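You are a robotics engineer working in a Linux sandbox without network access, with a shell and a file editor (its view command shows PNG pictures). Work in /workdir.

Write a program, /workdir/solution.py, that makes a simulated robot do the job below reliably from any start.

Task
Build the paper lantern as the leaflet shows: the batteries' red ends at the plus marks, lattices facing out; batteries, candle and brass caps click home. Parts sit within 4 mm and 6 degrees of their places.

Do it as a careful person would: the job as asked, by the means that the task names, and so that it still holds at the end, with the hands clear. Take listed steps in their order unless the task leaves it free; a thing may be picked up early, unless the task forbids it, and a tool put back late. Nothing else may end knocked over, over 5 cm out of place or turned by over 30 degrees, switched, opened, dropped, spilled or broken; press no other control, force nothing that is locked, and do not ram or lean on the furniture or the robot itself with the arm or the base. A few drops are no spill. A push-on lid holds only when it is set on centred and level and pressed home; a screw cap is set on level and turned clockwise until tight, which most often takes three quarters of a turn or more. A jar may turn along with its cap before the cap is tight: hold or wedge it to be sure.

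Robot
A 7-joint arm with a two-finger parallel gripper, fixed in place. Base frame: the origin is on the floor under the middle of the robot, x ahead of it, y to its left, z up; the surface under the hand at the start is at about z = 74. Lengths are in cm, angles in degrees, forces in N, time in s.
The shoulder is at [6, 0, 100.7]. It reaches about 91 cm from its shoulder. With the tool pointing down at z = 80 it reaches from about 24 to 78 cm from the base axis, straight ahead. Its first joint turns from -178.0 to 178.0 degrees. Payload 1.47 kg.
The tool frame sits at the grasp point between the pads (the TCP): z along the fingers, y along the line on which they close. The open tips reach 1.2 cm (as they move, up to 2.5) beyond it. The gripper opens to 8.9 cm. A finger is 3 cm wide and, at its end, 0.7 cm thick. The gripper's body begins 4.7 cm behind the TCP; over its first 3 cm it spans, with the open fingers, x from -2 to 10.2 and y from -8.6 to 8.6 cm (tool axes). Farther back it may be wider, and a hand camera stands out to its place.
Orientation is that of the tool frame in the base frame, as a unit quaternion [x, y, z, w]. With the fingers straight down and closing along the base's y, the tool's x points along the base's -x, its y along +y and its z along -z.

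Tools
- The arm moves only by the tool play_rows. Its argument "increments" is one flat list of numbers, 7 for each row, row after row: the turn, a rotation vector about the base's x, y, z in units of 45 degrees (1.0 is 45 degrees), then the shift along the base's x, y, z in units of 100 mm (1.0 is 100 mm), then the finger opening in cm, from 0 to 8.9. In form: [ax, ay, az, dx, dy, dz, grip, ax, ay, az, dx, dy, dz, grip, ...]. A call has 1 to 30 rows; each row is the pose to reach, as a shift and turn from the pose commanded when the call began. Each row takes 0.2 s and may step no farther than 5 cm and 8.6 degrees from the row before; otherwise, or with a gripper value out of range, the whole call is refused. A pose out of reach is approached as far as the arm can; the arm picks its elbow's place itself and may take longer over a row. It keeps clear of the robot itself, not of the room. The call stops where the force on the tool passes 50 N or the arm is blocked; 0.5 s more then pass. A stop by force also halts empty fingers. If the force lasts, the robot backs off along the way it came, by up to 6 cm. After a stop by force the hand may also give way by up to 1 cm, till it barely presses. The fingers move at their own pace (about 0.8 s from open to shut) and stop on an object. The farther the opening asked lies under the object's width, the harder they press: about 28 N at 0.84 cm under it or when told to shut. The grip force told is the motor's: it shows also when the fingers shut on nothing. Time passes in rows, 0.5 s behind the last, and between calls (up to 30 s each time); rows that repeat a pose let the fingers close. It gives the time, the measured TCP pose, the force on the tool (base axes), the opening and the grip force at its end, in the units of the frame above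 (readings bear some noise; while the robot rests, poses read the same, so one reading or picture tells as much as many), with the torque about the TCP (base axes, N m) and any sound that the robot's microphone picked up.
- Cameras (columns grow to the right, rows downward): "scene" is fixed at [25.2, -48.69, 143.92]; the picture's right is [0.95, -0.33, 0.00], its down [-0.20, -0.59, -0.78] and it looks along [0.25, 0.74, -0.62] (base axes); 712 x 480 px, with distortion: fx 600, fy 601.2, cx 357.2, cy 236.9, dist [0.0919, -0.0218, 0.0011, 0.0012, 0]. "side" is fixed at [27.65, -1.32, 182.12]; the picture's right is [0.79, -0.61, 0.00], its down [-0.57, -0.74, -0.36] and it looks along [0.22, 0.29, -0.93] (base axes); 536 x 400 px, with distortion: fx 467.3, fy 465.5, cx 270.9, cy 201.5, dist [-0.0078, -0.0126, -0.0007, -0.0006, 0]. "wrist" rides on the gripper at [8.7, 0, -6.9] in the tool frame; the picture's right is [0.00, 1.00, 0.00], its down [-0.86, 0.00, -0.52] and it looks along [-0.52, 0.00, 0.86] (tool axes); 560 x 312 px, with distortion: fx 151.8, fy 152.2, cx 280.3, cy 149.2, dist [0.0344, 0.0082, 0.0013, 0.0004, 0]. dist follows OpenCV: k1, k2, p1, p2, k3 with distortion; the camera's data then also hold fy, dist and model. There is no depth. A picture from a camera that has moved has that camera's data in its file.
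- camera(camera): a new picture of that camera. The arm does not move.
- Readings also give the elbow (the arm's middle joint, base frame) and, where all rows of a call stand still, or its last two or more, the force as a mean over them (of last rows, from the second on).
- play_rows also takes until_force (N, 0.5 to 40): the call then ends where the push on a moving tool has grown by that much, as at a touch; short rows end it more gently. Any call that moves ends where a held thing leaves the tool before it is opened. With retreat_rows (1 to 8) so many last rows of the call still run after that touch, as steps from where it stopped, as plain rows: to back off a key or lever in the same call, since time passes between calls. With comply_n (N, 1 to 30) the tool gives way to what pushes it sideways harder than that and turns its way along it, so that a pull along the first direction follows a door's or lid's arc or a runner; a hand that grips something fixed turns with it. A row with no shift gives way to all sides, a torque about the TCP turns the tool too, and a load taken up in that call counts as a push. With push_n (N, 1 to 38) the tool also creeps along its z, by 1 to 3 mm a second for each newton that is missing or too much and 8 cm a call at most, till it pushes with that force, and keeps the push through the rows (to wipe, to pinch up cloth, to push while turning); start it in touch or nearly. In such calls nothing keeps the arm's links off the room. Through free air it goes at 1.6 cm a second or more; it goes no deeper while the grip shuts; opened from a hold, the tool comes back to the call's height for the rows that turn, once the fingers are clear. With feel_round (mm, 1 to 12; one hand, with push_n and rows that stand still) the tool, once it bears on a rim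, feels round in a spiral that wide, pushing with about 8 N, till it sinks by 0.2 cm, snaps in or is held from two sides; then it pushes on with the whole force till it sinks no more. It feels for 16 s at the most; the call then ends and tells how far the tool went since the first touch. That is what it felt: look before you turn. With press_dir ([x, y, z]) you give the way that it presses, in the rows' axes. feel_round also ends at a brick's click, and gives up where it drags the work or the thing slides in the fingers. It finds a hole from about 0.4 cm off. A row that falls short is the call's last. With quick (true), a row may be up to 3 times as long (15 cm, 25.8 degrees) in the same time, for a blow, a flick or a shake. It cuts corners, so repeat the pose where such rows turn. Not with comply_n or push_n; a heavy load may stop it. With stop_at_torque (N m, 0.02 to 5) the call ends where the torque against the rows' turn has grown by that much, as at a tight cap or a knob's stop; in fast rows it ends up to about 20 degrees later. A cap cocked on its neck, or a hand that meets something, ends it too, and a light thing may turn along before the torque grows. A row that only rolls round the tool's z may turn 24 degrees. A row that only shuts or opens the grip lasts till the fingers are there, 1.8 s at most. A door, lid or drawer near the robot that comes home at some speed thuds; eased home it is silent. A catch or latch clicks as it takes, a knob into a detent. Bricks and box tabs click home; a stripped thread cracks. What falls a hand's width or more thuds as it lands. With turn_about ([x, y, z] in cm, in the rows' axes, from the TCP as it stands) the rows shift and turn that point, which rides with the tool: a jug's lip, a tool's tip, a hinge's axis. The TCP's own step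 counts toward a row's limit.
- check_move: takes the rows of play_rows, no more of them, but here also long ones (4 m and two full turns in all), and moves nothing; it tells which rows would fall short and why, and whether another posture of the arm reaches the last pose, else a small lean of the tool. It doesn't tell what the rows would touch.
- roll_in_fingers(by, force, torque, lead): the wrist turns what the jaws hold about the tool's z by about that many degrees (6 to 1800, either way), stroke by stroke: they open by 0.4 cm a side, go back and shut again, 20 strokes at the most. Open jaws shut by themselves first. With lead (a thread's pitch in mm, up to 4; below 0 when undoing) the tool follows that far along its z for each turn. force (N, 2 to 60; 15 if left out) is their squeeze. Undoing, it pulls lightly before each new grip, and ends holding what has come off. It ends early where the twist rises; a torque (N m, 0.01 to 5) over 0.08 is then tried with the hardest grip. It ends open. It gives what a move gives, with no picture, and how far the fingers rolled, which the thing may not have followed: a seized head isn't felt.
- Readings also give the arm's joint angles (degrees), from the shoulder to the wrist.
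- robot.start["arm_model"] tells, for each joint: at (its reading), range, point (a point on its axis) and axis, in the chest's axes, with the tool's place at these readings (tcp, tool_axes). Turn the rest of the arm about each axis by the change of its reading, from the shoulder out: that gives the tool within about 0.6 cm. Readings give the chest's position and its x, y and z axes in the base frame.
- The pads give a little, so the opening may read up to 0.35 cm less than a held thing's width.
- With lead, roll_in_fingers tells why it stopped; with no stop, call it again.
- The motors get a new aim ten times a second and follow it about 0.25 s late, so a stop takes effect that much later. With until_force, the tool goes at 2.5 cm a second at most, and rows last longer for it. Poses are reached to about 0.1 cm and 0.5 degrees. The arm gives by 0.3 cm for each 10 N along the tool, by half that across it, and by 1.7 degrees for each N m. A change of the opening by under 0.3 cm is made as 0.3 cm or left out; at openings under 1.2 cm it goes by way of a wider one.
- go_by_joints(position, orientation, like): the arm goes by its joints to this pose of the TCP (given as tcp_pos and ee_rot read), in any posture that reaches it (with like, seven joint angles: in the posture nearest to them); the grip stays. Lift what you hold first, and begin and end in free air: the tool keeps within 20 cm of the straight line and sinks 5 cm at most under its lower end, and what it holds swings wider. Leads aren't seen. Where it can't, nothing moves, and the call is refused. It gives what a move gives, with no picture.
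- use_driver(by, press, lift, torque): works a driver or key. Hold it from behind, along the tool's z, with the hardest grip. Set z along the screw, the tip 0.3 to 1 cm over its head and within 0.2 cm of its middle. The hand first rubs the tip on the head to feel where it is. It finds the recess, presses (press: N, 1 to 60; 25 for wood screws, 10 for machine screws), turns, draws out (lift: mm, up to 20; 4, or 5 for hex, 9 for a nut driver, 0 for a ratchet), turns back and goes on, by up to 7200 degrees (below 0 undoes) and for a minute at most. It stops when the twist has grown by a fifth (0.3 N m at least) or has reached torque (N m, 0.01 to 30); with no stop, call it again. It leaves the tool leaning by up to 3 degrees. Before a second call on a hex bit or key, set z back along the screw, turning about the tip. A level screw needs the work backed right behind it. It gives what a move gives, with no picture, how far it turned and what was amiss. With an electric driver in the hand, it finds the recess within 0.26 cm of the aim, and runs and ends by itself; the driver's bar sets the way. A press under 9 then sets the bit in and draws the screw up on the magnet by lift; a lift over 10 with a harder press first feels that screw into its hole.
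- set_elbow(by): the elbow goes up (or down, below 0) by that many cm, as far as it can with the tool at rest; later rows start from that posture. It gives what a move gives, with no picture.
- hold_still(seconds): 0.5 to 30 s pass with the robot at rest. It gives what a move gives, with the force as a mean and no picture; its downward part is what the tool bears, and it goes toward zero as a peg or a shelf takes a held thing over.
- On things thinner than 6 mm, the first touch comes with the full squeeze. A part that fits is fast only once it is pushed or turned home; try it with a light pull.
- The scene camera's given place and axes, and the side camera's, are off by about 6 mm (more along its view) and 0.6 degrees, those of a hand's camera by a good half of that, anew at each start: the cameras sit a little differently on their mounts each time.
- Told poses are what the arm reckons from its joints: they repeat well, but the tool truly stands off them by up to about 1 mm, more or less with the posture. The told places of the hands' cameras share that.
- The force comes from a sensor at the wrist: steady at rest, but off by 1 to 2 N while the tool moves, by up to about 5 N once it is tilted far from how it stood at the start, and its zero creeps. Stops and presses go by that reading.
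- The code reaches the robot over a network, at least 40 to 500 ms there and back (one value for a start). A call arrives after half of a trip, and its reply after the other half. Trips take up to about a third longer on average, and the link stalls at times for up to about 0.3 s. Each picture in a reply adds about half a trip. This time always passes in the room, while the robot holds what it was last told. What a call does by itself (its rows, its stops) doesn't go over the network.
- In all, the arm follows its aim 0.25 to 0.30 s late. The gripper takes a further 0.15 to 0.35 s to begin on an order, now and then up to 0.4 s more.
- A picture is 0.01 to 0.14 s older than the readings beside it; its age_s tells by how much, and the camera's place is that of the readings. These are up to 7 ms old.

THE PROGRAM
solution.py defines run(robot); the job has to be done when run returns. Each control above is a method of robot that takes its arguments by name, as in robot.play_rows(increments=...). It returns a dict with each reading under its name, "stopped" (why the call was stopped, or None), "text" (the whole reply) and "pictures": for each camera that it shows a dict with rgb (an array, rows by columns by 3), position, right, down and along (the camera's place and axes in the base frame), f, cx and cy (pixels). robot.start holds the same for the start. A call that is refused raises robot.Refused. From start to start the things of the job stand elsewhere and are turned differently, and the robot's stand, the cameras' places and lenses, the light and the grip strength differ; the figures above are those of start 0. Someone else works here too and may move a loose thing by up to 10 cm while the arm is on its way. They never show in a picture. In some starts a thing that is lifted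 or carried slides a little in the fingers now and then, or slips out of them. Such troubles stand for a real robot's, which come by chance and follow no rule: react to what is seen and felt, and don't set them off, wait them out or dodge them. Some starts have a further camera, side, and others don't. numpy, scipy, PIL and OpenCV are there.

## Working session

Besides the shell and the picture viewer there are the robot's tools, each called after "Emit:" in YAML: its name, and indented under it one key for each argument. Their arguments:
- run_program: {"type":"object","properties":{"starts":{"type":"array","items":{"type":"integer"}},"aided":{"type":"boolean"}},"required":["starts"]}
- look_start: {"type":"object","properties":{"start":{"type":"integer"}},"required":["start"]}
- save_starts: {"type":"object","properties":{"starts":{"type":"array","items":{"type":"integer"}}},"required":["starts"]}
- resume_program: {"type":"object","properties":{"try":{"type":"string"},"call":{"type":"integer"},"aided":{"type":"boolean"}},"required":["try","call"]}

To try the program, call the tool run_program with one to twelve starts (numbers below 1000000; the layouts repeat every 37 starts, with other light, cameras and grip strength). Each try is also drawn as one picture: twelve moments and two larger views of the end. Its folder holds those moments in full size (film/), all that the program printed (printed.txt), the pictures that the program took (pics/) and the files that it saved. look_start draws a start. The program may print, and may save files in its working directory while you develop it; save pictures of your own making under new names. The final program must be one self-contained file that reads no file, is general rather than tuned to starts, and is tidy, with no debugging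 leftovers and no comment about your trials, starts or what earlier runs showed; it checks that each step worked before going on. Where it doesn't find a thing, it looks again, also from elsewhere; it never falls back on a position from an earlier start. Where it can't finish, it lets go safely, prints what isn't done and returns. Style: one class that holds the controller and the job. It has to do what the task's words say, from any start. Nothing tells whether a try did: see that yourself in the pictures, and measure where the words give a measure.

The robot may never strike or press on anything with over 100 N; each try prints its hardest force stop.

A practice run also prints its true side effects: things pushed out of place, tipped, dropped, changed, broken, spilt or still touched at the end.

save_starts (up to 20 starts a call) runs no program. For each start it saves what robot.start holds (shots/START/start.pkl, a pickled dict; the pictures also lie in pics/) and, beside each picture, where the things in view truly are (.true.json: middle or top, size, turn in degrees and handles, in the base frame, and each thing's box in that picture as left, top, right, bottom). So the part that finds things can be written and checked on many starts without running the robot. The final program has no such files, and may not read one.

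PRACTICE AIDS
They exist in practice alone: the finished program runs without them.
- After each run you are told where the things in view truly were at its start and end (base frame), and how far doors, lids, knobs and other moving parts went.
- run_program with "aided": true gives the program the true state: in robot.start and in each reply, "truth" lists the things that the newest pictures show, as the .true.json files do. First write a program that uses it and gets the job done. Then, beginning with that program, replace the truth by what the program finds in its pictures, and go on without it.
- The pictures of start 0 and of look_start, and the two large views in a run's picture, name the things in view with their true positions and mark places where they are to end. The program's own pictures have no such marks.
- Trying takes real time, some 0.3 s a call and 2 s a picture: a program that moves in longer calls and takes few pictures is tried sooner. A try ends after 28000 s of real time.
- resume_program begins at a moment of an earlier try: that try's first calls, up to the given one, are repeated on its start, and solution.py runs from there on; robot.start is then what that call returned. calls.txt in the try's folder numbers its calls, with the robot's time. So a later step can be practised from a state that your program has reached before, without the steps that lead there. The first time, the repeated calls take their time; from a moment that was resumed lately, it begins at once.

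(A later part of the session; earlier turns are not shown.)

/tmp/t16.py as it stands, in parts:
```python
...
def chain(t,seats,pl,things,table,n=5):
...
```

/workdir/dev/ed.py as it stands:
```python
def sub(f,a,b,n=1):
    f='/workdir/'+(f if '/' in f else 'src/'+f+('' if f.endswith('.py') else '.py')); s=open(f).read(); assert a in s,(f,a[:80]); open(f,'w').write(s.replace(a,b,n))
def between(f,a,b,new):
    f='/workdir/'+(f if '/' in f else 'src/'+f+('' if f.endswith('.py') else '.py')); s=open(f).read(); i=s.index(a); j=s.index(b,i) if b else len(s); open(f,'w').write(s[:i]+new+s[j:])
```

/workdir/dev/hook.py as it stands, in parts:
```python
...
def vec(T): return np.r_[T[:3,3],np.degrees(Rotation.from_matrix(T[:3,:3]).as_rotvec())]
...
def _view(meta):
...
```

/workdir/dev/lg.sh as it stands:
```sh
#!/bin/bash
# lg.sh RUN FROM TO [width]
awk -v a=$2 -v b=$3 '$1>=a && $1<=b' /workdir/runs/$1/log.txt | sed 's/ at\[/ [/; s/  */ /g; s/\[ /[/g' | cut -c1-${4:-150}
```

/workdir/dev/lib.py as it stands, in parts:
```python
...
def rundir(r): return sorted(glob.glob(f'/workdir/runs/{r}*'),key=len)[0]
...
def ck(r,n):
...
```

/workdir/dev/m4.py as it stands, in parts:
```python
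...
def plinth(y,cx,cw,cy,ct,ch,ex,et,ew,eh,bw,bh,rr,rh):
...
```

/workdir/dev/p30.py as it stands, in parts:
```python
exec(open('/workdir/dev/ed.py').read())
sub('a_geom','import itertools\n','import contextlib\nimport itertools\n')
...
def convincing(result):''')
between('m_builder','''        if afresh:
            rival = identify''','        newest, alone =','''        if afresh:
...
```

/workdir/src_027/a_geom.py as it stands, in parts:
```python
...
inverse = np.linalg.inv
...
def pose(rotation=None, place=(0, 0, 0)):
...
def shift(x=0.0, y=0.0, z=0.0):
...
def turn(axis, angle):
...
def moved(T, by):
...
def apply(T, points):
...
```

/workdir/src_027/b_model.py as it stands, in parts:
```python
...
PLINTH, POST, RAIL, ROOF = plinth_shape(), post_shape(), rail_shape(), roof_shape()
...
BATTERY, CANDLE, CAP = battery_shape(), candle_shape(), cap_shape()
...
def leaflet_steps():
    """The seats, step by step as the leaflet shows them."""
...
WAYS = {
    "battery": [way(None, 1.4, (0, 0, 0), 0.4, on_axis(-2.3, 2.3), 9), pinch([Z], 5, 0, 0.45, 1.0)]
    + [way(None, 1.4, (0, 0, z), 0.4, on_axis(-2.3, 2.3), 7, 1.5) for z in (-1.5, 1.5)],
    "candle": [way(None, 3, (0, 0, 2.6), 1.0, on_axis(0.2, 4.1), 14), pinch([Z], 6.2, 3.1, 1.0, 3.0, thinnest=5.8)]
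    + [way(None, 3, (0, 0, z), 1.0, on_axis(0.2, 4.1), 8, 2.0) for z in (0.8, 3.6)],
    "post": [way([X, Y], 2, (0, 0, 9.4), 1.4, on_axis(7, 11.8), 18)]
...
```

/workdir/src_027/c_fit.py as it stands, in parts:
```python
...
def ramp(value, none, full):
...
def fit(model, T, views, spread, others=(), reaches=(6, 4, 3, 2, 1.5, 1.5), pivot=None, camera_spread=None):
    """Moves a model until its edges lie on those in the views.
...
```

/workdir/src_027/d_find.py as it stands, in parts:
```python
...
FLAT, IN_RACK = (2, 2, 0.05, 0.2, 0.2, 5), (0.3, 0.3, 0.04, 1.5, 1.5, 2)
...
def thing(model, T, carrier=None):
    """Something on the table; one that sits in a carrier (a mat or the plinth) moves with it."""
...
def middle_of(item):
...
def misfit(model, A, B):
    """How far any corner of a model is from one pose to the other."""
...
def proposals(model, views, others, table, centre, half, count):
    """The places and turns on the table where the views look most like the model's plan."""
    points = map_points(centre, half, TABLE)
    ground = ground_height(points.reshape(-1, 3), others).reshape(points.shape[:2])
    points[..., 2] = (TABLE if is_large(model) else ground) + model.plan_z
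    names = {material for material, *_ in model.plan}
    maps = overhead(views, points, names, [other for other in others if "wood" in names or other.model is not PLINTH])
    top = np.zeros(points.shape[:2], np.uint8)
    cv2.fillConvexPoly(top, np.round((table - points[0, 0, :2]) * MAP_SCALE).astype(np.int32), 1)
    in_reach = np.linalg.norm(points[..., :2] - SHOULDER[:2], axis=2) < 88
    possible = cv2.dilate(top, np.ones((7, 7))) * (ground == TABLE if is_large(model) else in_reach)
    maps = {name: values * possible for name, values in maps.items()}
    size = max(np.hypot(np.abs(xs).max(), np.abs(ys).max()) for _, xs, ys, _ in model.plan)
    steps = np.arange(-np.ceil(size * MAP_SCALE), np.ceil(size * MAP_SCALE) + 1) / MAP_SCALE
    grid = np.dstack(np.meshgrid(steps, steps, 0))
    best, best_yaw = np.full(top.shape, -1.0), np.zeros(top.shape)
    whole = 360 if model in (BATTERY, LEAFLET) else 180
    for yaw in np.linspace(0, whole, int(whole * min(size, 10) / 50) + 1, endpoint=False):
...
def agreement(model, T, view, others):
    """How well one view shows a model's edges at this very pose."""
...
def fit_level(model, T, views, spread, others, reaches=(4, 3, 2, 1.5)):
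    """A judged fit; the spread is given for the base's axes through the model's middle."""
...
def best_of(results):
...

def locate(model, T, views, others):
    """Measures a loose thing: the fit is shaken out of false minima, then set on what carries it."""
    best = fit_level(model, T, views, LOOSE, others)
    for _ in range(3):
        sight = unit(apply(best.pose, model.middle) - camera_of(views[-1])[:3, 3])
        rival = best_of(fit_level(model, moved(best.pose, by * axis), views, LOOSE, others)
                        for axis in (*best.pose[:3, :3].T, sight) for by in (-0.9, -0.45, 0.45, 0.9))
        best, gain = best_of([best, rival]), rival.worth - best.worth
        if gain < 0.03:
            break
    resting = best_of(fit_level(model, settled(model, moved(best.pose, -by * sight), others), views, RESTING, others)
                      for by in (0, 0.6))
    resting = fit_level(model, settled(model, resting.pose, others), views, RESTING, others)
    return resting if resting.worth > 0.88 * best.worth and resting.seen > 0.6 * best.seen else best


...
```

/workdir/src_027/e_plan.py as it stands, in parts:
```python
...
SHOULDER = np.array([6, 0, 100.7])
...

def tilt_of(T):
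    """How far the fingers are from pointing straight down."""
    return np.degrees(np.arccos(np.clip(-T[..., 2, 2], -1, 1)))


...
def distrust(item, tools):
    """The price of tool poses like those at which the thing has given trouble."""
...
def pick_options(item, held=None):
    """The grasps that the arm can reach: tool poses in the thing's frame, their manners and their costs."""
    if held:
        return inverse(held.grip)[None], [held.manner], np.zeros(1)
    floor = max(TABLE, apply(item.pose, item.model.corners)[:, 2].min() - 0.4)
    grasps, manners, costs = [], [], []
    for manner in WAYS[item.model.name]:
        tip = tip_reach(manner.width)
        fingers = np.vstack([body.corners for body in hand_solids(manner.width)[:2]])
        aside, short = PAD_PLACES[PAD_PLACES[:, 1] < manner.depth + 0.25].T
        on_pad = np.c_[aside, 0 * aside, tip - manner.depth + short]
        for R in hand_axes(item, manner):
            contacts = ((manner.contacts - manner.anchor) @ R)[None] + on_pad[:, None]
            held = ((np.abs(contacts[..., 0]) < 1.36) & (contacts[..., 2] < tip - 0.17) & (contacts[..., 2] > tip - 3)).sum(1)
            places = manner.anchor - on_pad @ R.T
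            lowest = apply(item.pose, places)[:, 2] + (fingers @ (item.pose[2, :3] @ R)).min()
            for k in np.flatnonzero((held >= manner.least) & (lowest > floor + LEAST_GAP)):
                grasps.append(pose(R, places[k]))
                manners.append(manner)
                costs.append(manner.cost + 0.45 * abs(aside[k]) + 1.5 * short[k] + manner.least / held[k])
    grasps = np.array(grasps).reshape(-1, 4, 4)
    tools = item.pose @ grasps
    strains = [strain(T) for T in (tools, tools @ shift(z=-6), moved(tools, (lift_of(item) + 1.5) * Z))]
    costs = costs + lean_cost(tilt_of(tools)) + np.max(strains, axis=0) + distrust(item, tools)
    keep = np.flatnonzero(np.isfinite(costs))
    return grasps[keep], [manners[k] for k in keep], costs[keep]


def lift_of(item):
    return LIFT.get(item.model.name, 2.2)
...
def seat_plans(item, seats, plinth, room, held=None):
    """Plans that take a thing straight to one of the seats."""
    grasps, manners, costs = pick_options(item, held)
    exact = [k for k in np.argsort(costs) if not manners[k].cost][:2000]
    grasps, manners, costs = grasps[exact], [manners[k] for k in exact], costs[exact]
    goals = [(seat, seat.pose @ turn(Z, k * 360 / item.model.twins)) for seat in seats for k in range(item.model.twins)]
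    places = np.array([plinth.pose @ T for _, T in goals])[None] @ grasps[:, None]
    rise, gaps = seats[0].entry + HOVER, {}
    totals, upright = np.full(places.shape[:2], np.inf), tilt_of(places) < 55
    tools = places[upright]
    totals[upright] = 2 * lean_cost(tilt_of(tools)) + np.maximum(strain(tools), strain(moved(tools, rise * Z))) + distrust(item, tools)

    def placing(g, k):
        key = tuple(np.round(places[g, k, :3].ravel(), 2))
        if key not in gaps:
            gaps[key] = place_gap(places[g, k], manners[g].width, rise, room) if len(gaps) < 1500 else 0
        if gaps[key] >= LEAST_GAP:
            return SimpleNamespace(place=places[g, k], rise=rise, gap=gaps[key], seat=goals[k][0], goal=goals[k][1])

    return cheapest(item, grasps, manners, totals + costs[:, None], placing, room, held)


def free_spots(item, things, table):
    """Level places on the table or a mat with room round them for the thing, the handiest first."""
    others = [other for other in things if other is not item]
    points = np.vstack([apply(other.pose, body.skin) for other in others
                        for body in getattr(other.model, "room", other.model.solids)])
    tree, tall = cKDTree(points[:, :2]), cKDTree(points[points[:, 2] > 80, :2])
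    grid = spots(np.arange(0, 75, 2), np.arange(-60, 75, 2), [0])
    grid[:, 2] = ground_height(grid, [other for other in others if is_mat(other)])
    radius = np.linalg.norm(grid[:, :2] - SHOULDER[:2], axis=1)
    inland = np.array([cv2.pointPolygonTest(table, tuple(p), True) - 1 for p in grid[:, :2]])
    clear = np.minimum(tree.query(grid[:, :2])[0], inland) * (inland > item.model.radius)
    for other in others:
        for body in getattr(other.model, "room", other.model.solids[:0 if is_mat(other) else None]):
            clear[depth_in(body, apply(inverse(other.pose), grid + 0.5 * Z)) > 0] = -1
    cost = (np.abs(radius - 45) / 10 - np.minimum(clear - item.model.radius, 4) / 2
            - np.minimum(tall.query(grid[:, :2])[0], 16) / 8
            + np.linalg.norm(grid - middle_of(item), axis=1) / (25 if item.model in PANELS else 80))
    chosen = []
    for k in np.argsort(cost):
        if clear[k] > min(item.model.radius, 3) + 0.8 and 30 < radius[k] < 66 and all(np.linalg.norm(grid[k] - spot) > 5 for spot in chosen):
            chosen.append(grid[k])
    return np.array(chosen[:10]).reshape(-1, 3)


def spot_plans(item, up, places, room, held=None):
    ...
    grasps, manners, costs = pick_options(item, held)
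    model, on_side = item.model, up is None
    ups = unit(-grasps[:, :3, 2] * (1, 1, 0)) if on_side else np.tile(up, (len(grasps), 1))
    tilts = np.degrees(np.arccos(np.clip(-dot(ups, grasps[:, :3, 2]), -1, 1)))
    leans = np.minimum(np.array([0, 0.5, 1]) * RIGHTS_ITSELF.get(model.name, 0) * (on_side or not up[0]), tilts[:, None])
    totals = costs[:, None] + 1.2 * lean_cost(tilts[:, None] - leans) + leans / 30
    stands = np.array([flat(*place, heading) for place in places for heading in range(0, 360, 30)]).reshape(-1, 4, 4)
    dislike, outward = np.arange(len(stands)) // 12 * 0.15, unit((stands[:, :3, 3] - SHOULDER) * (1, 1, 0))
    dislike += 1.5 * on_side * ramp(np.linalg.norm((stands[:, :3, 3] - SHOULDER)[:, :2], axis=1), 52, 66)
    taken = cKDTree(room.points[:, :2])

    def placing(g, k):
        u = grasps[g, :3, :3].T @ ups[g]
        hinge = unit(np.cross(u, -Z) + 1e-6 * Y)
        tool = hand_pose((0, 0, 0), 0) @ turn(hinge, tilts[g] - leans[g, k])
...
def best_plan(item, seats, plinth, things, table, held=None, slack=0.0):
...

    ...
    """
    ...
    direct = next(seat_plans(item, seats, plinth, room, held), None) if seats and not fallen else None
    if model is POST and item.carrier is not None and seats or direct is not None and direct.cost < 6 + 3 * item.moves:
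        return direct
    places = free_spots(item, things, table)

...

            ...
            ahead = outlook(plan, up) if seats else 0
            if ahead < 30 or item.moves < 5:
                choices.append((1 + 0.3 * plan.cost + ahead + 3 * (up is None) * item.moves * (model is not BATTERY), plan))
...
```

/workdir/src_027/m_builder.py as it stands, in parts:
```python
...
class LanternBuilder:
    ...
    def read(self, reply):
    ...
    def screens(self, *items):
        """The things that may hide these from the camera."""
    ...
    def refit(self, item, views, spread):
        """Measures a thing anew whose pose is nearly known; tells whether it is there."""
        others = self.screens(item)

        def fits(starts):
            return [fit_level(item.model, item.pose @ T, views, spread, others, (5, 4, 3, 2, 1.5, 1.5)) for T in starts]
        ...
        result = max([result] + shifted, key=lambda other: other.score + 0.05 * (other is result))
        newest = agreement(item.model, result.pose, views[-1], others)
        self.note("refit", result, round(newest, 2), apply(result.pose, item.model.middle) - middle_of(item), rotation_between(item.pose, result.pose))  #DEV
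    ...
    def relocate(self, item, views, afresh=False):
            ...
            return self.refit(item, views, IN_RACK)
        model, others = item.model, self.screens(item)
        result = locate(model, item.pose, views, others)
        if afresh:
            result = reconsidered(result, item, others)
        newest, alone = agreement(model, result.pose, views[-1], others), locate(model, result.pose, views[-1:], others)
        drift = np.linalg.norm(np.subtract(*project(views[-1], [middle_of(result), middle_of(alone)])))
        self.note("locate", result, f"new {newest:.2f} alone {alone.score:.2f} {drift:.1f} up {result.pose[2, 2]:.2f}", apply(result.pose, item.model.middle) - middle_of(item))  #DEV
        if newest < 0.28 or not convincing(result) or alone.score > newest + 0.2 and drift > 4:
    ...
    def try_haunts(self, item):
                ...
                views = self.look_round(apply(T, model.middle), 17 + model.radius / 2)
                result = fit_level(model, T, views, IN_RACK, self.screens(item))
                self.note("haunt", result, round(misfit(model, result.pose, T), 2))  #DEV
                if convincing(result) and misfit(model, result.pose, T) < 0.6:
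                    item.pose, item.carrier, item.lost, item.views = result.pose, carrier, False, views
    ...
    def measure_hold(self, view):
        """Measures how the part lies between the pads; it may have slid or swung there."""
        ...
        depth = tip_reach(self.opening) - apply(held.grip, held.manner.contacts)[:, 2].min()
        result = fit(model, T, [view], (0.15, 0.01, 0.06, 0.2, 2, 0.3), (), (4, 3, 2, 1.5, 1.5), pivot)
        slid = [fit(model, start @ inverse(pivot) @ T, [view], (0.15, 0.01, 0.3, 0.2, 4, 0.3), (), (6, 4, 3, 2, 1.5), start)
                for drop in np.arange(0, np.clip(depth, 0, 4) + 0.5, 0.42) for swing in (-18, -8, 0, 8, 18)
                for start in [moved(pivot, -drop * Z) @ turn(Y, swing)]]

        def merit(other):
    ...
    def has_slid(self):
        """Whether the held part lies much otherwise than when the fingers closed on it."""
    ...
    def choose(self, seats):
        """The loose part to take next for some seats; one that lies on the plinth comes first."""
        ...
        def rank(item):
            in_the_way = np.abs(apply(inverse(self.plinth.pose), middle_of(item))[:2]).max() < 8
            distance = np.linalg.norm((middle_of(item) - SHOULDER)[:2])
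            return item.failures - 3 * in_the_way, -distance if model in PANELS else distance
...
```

```bash
cd /workdir && cat > dev/p31.py <<'E'
exec(open('/workdir/dev/ed.py').read())
sub('e_plan','''    """Plans that take a thing straight to one of the seats."""
''','''    """Plans that take a thing straight to one of the seats; posts fill the far seats first."""
''')
sub('e_plan','''+ distrust(item, tools)

    def placing(g, k):
        key =''','''+ distrust(item, tools)
    reach = np.array([reach_to(apply(plinth.pose, T[:3, 3])) for _, T in goals])
    totals += 0.15 * (reach.max() - reach) * (item.model is POST)

    def placing(g, k):
        key =''')
sub('e_plan','''def tilt_of(T):''','''def reach_to(points):
    """How far points are from the arm's axis."""
    return np.linalg.norm((points - SHOULDER)[..., :2], axis=-1)


def tilt_of(T):''')
sub('e_plan','radius = np.linalg.norm(grid[:, :2] - SHOULDER[:2], axis=1)','radius = reach_to(grid)')
sub('e_plan','ramp(np.linalg.norm((stands[:, :3, 3] - SHOULDER)[:, :2], axis=1), 52, 66)','ramp(reach_to(stands[:, :3, 3]), 52, 66)')
sub('d_find','in_reach = np.linalg.norm(points[..., :2] - SHOULDER[:2], axis=2) < 88','in_reach = reach_to(points) < 88')
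sub('m_builder','distance = np.linalg.norm((middle_of(item) - SHOULDER)[:2])','distance = reach_to(middle_of(item))')
sub('e_plan','''    if model is POST and item.carrier is not None and seats or direct is not None and direct.cost < 6 + 3 * item.moves:
''','''    racked = model is POST and item.carrier is not None and bool(seats)
    if direct is not None and (racked or direct.cost < 6 + 3 * item.moves):
''')
sub('e_plan','if ahead < 30 or item.moves < 5:','if ahead < 30 or item.moves < 5 and not racked:')
sub('e_plan','''            - np.minimum(tall.query(grid[:, :2])[0], 16) / 8
            + np.linalg.norm(grid - middle_of(item), axis=1) / (25 if item.model in PANELS else 80))''',
'''            - np.minimum(tall.query(grid[:, :2])[0], 16) / 8 - np.minimum(inland, 15) / 10
            + np.linalg.norm(grid - middle_of(item), axis=1) / 25)''')
sub('d_find','''def locate(model, T, views, others):''','''def fits_round(model, T, views, spread, others, radii, yaws=(0,)):
    """Fits that start on rings round a pose, and turned from it about the vertical."""
    return [fit_level(model, T @ shift(*by) @ turn(T[2, :3], yaw), views, spread, others, (5, 4, 3, 2, 1.5, 1.5))
            for radius in radii for by in ring(radius, 0, 4 if radius else 1) for yaw in yaws]


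def locate(model, T, views, others):''')
between('m_builder','''        others = self.screens(item)

        def fits(starts):''','''        newest = agreement(item.model''','''        model, others = item.model, self.screens(item)
        results = [fit_level(model, item.pose @ turn(X, lean), views, spread, others, (5, 4, 3, 2, 1.5, 1.5))
                   for lean in ((0, -4, 4, -8, 8) if model in PANELS else (0,))]
        result = max(results, key=lambda other: other.worth + 0.05 * (other is results[0]))
        shifted = fits_round(model, item.pose, views, spread, others, (0.5, 1.1))
        result = max([result] + shifted, key=lambda other: other.score + 0.05 * (other is result))
''')
sub('m_builder','newest = agreement(item.model, result.pose, views[-1], others)','newest = agreement(model, result.pose, views[-1], others)')
sub('m_builder','''                result = fit_level(model, T, views, IN_RACK, self.screens(item))
''','''                result = best_of(fits_round(model, T, views, IN_RACK, self.screens(item), (0, 0.5, 1.1), (0, -15, 15)))
''')
sub('m_builder','misfit(model, result.pose, T) < 0.6:','misfit(model, result.pose, T) < (0.6 if carrier else 3):')
E
python dev/p31.py && cat > dev/t39.py <<'E'
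"perturbed layouts: t39.py SEED RUN..."
exec(open('/workdir/dev/t16.py').read())
rng=np.random.default_rng(int(sys.argv[1]))
for run in sys.argv[2:]:
    n=min(int(f.split('_')[-1][:-4]) for f in glob.glob(rundir(run)+'/ck_*')); b=ck(run,n); pl=b.plinth
    d=np.r_[rng.uniform(-2,3,2),0]*(int(sys.argv[1])>0)
    for t in b.things: t.pose=moved(t.pose,d)
    b.table=b.table+d[:2].astype(np.float32)
    if int(sys.argv[1]): pl.pose=pl.pose@turn(Z,90*rng.integers(4)+rng.uniform(-12,12))
    res=[]
    for name,seats in leaflet_steps():
        m=seats[0].model
        while seats:
            loose=[t for t in b.things if t.model is m and t.carrier is not pl]
            if not loose: break
            for t in loose: t.examined=True
            t=b.choose(seats)
            if m in (BATTERY,CANDLE,CAP) and not __import__('os').environ.get('ALL'): p=None
            else:
                txt,p=chain(t,seats,pl,b.things,b.table)
                if p is None or p.cost>5 or 'stage' in txt: res.append(txt)
            seat=p.seat if p else seats[0]; t.pose=pl.pose@seat.pose; t.carrier=pl; seats.remove(seat)
    print(run[-7:],f'r{reach_to(pl.pose[:3,3]):.0f}','; '.join(res),flush=True)
E
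python dev/t39.py 0 029_start67 029_start70; (python dev/t39.py 1 029_start67 029_start70 027_start5{0,1,2,3,4,5,6,7,8,9} > /tmp/a.txt 2>&1 &  python dev/t39.py 2 026_start4{0,1,2,3,4,5,6,7,8,9} 025_start{26,31,32,34,35,36} > /tmp/b.txt 2>&1; wait); cut -c1-250 /tmp/a.txt /tmp/b.txt
```

```text
start67 r60 crea r77 stage4.5(38/38) seat1.3
start70 r55 
start67 r62 post r70 seat5.1(8/8); post r73 stage2.2 seat3.0; crea r80 stage11.8(53/53) seat1.2
start70 r55 
start50 r56 
start51 r43 
start52 r50 
start53 r46 
start54 r41 rail r65 stage4.8(12/0) seat0.6
start55 r38 
start56 r49 rail r40 stage6.7(28/3) seat0.7
start57 r42 
start58 r52 
start59 r49 
start40 r54 rail r57 stage9.3(28/60) seat6.5(53/38)
start41 r43 
start42 r39 
start43 r31 rail r48 stage6.6(37/52) seat6.9(52/38)
start44 r56 crea r75 seat5.0(23/23)
start45 r37 
start46 r40 
start47 r44 
start48 r43 
start49 r55 crea r78 stage7.0(45/45) seat1.0
start26 r55 
start31 r30 
start32 r44 
start34 r47 
start35 r34 rail r33 stage9.9(56/38) seat6.4(45/45)
start36 r45 
```

```bash
cd /workdir && rm -rf src_030; cp -r src src_030 && python build.py resume=029_start70:385; grep -n "^385 \|^384 " runs/029_start70/calls.txt
```

```text
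2230 lines
384:384 753.7 s play_rows
385:385 753.8 s camera
```

Emit:
resume_program:
  try: "029_start70"
  call: 385
  aided: true

```text
start 70: the program ran to its end; ended at 1685 s after 552 calls; force stops 0; side effects: none; picture: runs/030_start70/film.png
truly, at the start (base frame, cm): lantern plinth middle [39.5, 44.0, 76.0], turned -69.0 degrees; grooved post middle [61.1, 28.0, 83.0], turned -38.0 degrees; grooved post middle [66.2, 24.0, 83.0], turned -38.0 degrees; grooved post middle [71.4, 20.0, 83.0], turned -38.0 degrees; grooved post middle [76.5, 16.0, 83.0], turned -38.0 degrees; cream lattice panel middle [12.4, 67.2, 80.7], turned -45.0 degrees; red lattice panel middle [22.6, 57.0, 80.7], turned -45.0 degrees; cream lattice panel middle [17.4, 72.1, 80.7], turned -45.0 degrees; red lattice panel middle [27.6, 62.0, 80.7], turned -45.0 degrees; top rail middle [52.0, 9.2, 75.4], turned -38.0 degrees; top rail middle [55.1, 13.1, 75.4], turned -38.0 degrees; top rail middle [58.1, 17.1, 75.4], turned -38.0 degrees; top rail middle [61.2, 21.1, 75.4], turned -38.0 degrees; lantern roof middle [18.6, 48.7, 77.1], turned -45.0 degrees; lantern battery middle [63.2, -0.8, 75.7], turned 55.0 degrees; lantern battery middle [85.1, 10.6, 74.7], turned -80.0 degrees
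truly, at the end (base frame, cm): lantern plinth middle [39.5, 44.0, 76.0], turned -69.0 degrees; grooved post middle [43.0, 51.8, 83.1], turned -159.0 degrees; grooved post middle [47.3, 40.5, 83.0], turned 111.0 degrees; grooved post middle [31.8, 47.6, 83.1], turned -70.0 degrees; grooved post middle [36.0, 36.2, 83.1], turned 21.0 degrees; cream lattice panel middle [45.2, 46.1, 82.7], turned 111.0 degrees; red lattice panel middle [41.6, 38.4, 82.7], turned 21.0 degrees; cream lattice panel middle [33.9, 41.9, 82.7], turned -70.0 degrees; red lattice panel middle [37.4, 49.7, 82.7], turned -160.0 degrees; top rail middle [33.9, 41.9, 89.4], turned 111.0 degrees; top rail middle [45.2, 46.2, 89.4], turned 111.0 degrees; top rail middle [41.7, 38.4, 89.4], turned 21.0 degrees; top rail middle [37.4, 49.7, 89.4], turned 21.0 degrees; lantern roof middle [39.7, 44.0, 91.7], turned 21.0 degrees; lantern battery middle [42.7, 45.3, 77.9], turned -69.0 degrees; lantern battery middle [36.3, 42.8, 77.9], turned -69.0 degrees
652 1278s TROUBLE the fingers met something at a cap
801 1499s MISHAP a roof did not go into its seat
855 1567s MISHAP a roof did not go into its seat
910 1638s MISHAP a roof did not go into its seat
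The lantern is built.
937 1684s END cpu 46
```

```bash
cd /workdir; dev/lg.sh 030_start70 735 940 150 | awk '{k=$3} k=="probe"{n++; if(n>4)next} k!="probe"{n=0} {print}' | head -60
```

```text
735 1412s pressed True 0.04 [-0.9 -1. 11.3] 0.0
736 1414s --- roof cpu 37
740 1421s locate #211 roof s0.85 c1.00 n922 [15.38 51.9 77.09] err[-0.02 0.1 -0.01] yaw0 t0 new 0.87 alone 0.85 0.1 up 1.00 [-3.25 3.19 -0.03]
740 1421s plan roof ('roof', 0) cost 0.7 open 3.6 gap 0.60 tilt 0/0 [0. 0. 5. 155.88 -90. 0. ]
742 1424s locate #212 roof s0.84 c1.00 n1416 [15.38 51.9 77.09] err[-0.02 0.1 -0.01] yaw0 t0 new 0.83 alone 0.83 0.0 up 1.00 [-0. -0. -0.01]
747 1432s hold #213 roof s0.72 c1.00 n536 [15.43 51.82 80.79] err[0.03 0.02 -0.01] yaw0 t0 [-0.02 0. 0.06] | alt 0.75 n536 [-0. 0.02 -0.27] 1.77
749 1437s hold #214 roof s0.28 c1.00 n534 [39.55 44.13 95.28] err[0.05 0.13 0.28] yaw-5 t0 [0.05 0. 0.97] | alt 0.35 n529 [-0.02 0.2 1.82] 1.77
749 1437s plinth #215 plinth s0.63 c0.67 n1110 [39.58 44.1 75.98] err[0.08 0.1 -0.02] yaw-0 t0 1 [0.1 0.03 0. ] 0.0 [0.02 0.02 0.08]
751 1441s probe [0 0] 0.83 [0.11 -0.32 0.48] [0.04 -0.03 -0. ] [-0.4 -0.5 0.8]
754 1444s probe [0.15 0. ] 0.81 [0.01 -0.11 0.22] [-0.02 0.02 0. ] [-0.7 -0.4 1.2]
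757 1448s probe [0.08 0.13] 0.81 [0.12 -0.06 0.22] [0.03 0.03 0. ] [-0.5 -0.1 0.8]
760 1452s probe [-0.07 0.13] 0.83 [0.07 0.04 0.22] [0.03 -0. -0. ] [-0.6 -0.3 0.9]
801 1499s MISHAP a roof did not go into its seat
801 1499s replan ('roof', 0) cost 0.4 tilt 1 [39.56 44.12 94.41]
803 1503s hold #216 roof s0.30 c1.00 n534 [39.59 44.04 95.28] err[-0.11 0.04 0.28] yaw-5 t1 [0.01 0.02 0.73] | alt 0.37 n507 [0.1 1.65 -1.9 ] 1.77
803 1503s plinth #217 plinth s0.62 c0.64 n1273 [39.49 44.15 75.97] err[-0.01 0.15 -0.03] yaw-0 t0 1 [-0.09 0.05 -0.01] 0.0 [0.02 0.02 0.08]
805 1507s probe [0.08 0.13] 0.75 [0.07 -0.11 0.06] [0. -0.03 -0. ] [-0.5 -0.3 1. ]
808 1511s probe [-0.07 0.13] 0.76 [0.07 -0.11 0.06] [0.06 0. -0. ] [-0.3 -0.1 0.9]
811 1514s probe [-0.15 0. ] 0.78 [0.07 -0.11 0.06] [0.04 -0.01 -0. ] [-0.2 -0.2 0.9]
814 1518s probe [-0.08 -0.13] 0.77 [0.07 -0.11 0.06] [0.04 -0.02 -0. ] [-0.4 -0.2 0.5]
855 1567s MISHAP a roof did not go into its seat
855 1567s replan ('roof', 0) cost 0.5 tilt 2 [39.52 44.13 94.43]
858 1574s hold #218 roof s0.31 c1.00 n532 [39.48 44.18 95.22] err[-0.02 -0.02 0.12] yaw-6 t1 [-0.04 0.03 -0.94] | alt 0.37 n521 [0.16 0.74 0.47] 1.77
858 1574s plinth #219 plinth s0.59 c0.51 n1265 [39.53 44.07 75.97] err[0.03 0.07 -0.03] yaw-0 t0 1 [0.04 -0.08 -0. ] 0.2 [0.02 0.02 0.08]
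860 1578s probe [-0.15 0. ] 0.73 [0.04 0.15 0.19] [0.04 -0.02 0. ] [-0.2 0. 0.8]
863 1582s probe [-0.08 -0.13] 0.73 [0.08 0.26 0.34] [0.04 -0.06 0. ] [-0.2 0.1 0.9]
866 1585s probe [0.08 -0.13] 0.73 [-0.06 0.19 0.19] [0.03 -0.04 0. ] [-0.4 -0.4 0.9]
869 1589s probe [0.3 0. ] 0.68 [0.01 0.04 0.19] [-0.03 -0.03 -0. ] [-0.6 -0.2 0.8]
910 1638s MISHAP a roof did not go into its seat
910 1638s replan None cost 0.0 tilt 1 [58.04 16.02 79.86]
912 1643s hold #220 roof s0.26 c1.00 n533 [57.98 16. 80.04] err[0.08 0.1 0.14] yaw-8 t0 [0.04 0.02 -0.55] | alt 0.26 n532 [0.04 0.03 -0.5 ] 1.77
917 1652s --- roof cpu 43
921 1656s locate #221 roof s0.85 c1.00 n912 [57.98 15.94 77.09] err[-0.02 0.04 -0.01] yaw-0 t0 new 0.83 alone 0.83 0.2 up 1.00 [-0.02 -0.06 -0.01]
921 1656s plan roof ('roof', 0) cost 1.0 open 3.6 gap 0.60 tilt 0/0 [0. 0. 5. 109.58 -142.8 -0. ]
923 1659s locate #222 roof s0.84 c1.00 n1382 [57.98 15.94 77.09] err[-0.02 0.04 -0.01] yaw-0 t0 new 0.81 alone 0.79 0.2 up 1.00 [-0. -0.01 0. ]
928 1667s hold #223 roof s0.71 c1.00 n544 [57.97 15.92 80.79] err[0.07 0.02 -0.01] yaw0 t0 [0.03 0. -0.41] | alt 0.72 n550 [0.03 0.01 -0.45] 1.67
930 1673s hold #224 roof s0.66 c1.00 n550 [39.56 43.95 95.28] err[0.06 0.05 -0.02] yaw-0 t0 [-0.07 -0.01 0.53] | alt 0.66 n550 [-0.07 -0.01 0.53] 1.67
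930 1673s plinth #225 plinth s0.51 c0.80 n1512 [39.56 44.15 75.98] err[0.06 0.15 -0.02] yaw-0 t0 1 [0.04 0.08 0. ] 0.2 [0.02 0.02 0.08]
932 1678s probe [0.08 -0.13] -0.0 [-0.27 -0.17 -0.04] [-0.02 -0.03 -0. ] [-0.2 0. -0.6]
933 1679s lowered 0.02 [-0.2 -0.2 1.1]
936 1683s plinth #226 plinth s0.57 c0.60 n1369 [39.55 44.08 75.99] err[0.05 0.08 -0.01] yaw-0 t0 1 [-0.01 -0.06 0.02] -0.2 [0.02 0.02 0.09]
936 1683s check #227 roof s0.83 c1.00 n430 [39.67 44.04 91.69] err[-0.03 0.04 -0.01] yaw-0 t0 0.17 [0.12 -0.04 -0.01] [0.83 0.61 0.8 0.82 0.5 0.46]
937 1684s END cpu 46
```

```bash
cd /workdir && cat > dev/p32.py <<'E'
exec(open('/workdir/dev/ed.py').read())
sub('m_builder','''        result = fit(model, T, [view], (0.15, 0.01, 0.06, 0.2, 2, 0.3), (), (4, 3, 2, 1.5, 1.5), pivot)
        slid = [fit(model, start @ inverse(pivot) @ T, [view], (0.15, 0.01, 0.3, 0.2, 4, 0.3), (), (6, 4, 3, 2, 1.5), start)
                for drop in np.arange(0, np.clip(depth, 0, 4) + 0.5, 0.42) for swing in (-18, -8, 0, 8, 18)
                for start in [moved(pivot, -drop * Z) @ turn(Y, swing)]]
''','''        spins, play = ((-24, -12, 0, 12, 24), 6) if model is ROOF else ((0,), 0.3)
        result = fit(model, T, [view], (0.15, 0.01, 0.06, 0.2, 2, 0.3), (), (4, 3, 2, 1.5, 1.5), pivot)
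        slid = [fit(model, start @ inverse(pivot) @ T, [view], (0.15, 0.01, 0.3, 0.2, 4, play), (), (6, 4, 3, 2, 1.5), start)
                for drop in np.arange(0, np.clip(depth, 0, 4) + 0.5, 0.42) for swing in (-18, -8, 0, 8, 18)
                for spin in spins for start in [moved(pivot, -drop * Z) @ turn(Y, swing) @ turn(Z, spin)]]
''')
E
python dev/p32.py; cat > dev/t40.py <<'E'
exec(open('/workdir/dev/lib.py').read())
F=fits('030_start70'); b=ck('030_start70',736); d0=F[213]; v0=_view(d0['views'][0])
def note(tag,r,*a): print(tag,f's{r.score:.2f}',middle_of(r),*a)
b.note=note; b.opening=1.77
for k in (213,214,216):
    it=thing(ROOF,d0['pose']); g=inverse(v0.tool)@d0['pose']
    b.held=SimpleNamespace(item=it,grip=g,taken=g,manner=WAYS['roof'][0],width=1.77,shaky=False)
    b.measure_hold(_view(F[k]['views'][0])); print(vec(inverse(g)@b.held.grip),b.has_slid())
E
python dev/t40.py; dev/lg.sh 030_start70 640 660 150
```

```text
hold s0.77 [15.45 51.84 80.78] [ 0.03  0.01 -0.26] | alt 0.76 n536 [ 0.04  0.01 -0.37] 1.77
[ 0.02 -0.   -0.01  0.32 -0.04 -0.08] False
hold s0.27 [39.56 44.13 95.27] [0.04 0.   0.87] | alt 0.72 n525 [ 0.06  0.3  -0.56] 1.77
slid s0.72 [39.55 44.11 94.98] [ 0.06  0.3  -0.56]
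[ 0.03 -0.01 -0.3   0.58  0.08  4.8 ] True
hold s0.29 [39.66 43.99 95.28] [-0.03  0.03  1.72] | alt 0.70 n533 [0.03 0.26 0.67] 1.77
slid s0.70 [39.64 44.03 95.04] [0.03 0.26 0.67]
[ 0.05 -0.06 -0.26 -0.54 -0.5   5.09] True
642 1262s pressed True 0.02 [-1. -1. 15.8] 0.0
643 1264s --- brass caps cpu 29
647 1271s locate #188 cap s0.73 c1.00 n119 [13.78 60.53 75.7 ] new 0.67 alone 0.71 0.2 up 1.00 [-0.02 0.01 0. ]
647 1271s plan cap ('brass caps', 1) cost 1.1 open 3.4 gap 0.20 tilt 0/0 [0. 0. 2.7 142.8 109.58 0. ]
649 1274s locate #189 cap s0.76 c1.00 n181 [13.79 60.51 75.71] new 0.80 alone 0.82 0.2 up 1.00 [0.01 -0.02 0. ]
652 1278s TROUBLE the fingers met something at a cap
652 1278s --- brass caps cpu 31
656 1283s locate #190 cap s0.84 c1.00 n119 [5.41 69.02 75.7 ] new 0.83 alone 0.83 0.0 up 1.00 [0.03 0.03 0. ]
656 1283s plan cap ('brass caps', 1) cost 1.6 open 2.3 gap 0.20 tilt 0/0 [0. 0. 2.7 127.28 127.28 0. ]
658 1286s locate #191 cap s0.83 c1.00 n181 [5.41 69.01 75.71] new 0.82 alone 0.84 0.2 up 1.00 [-0. -0.01 0. ]
```

```bash
cd /workdir && rm -rf src_031; cp -r src src_031 && python build.py
```

```text
2231 lines
```

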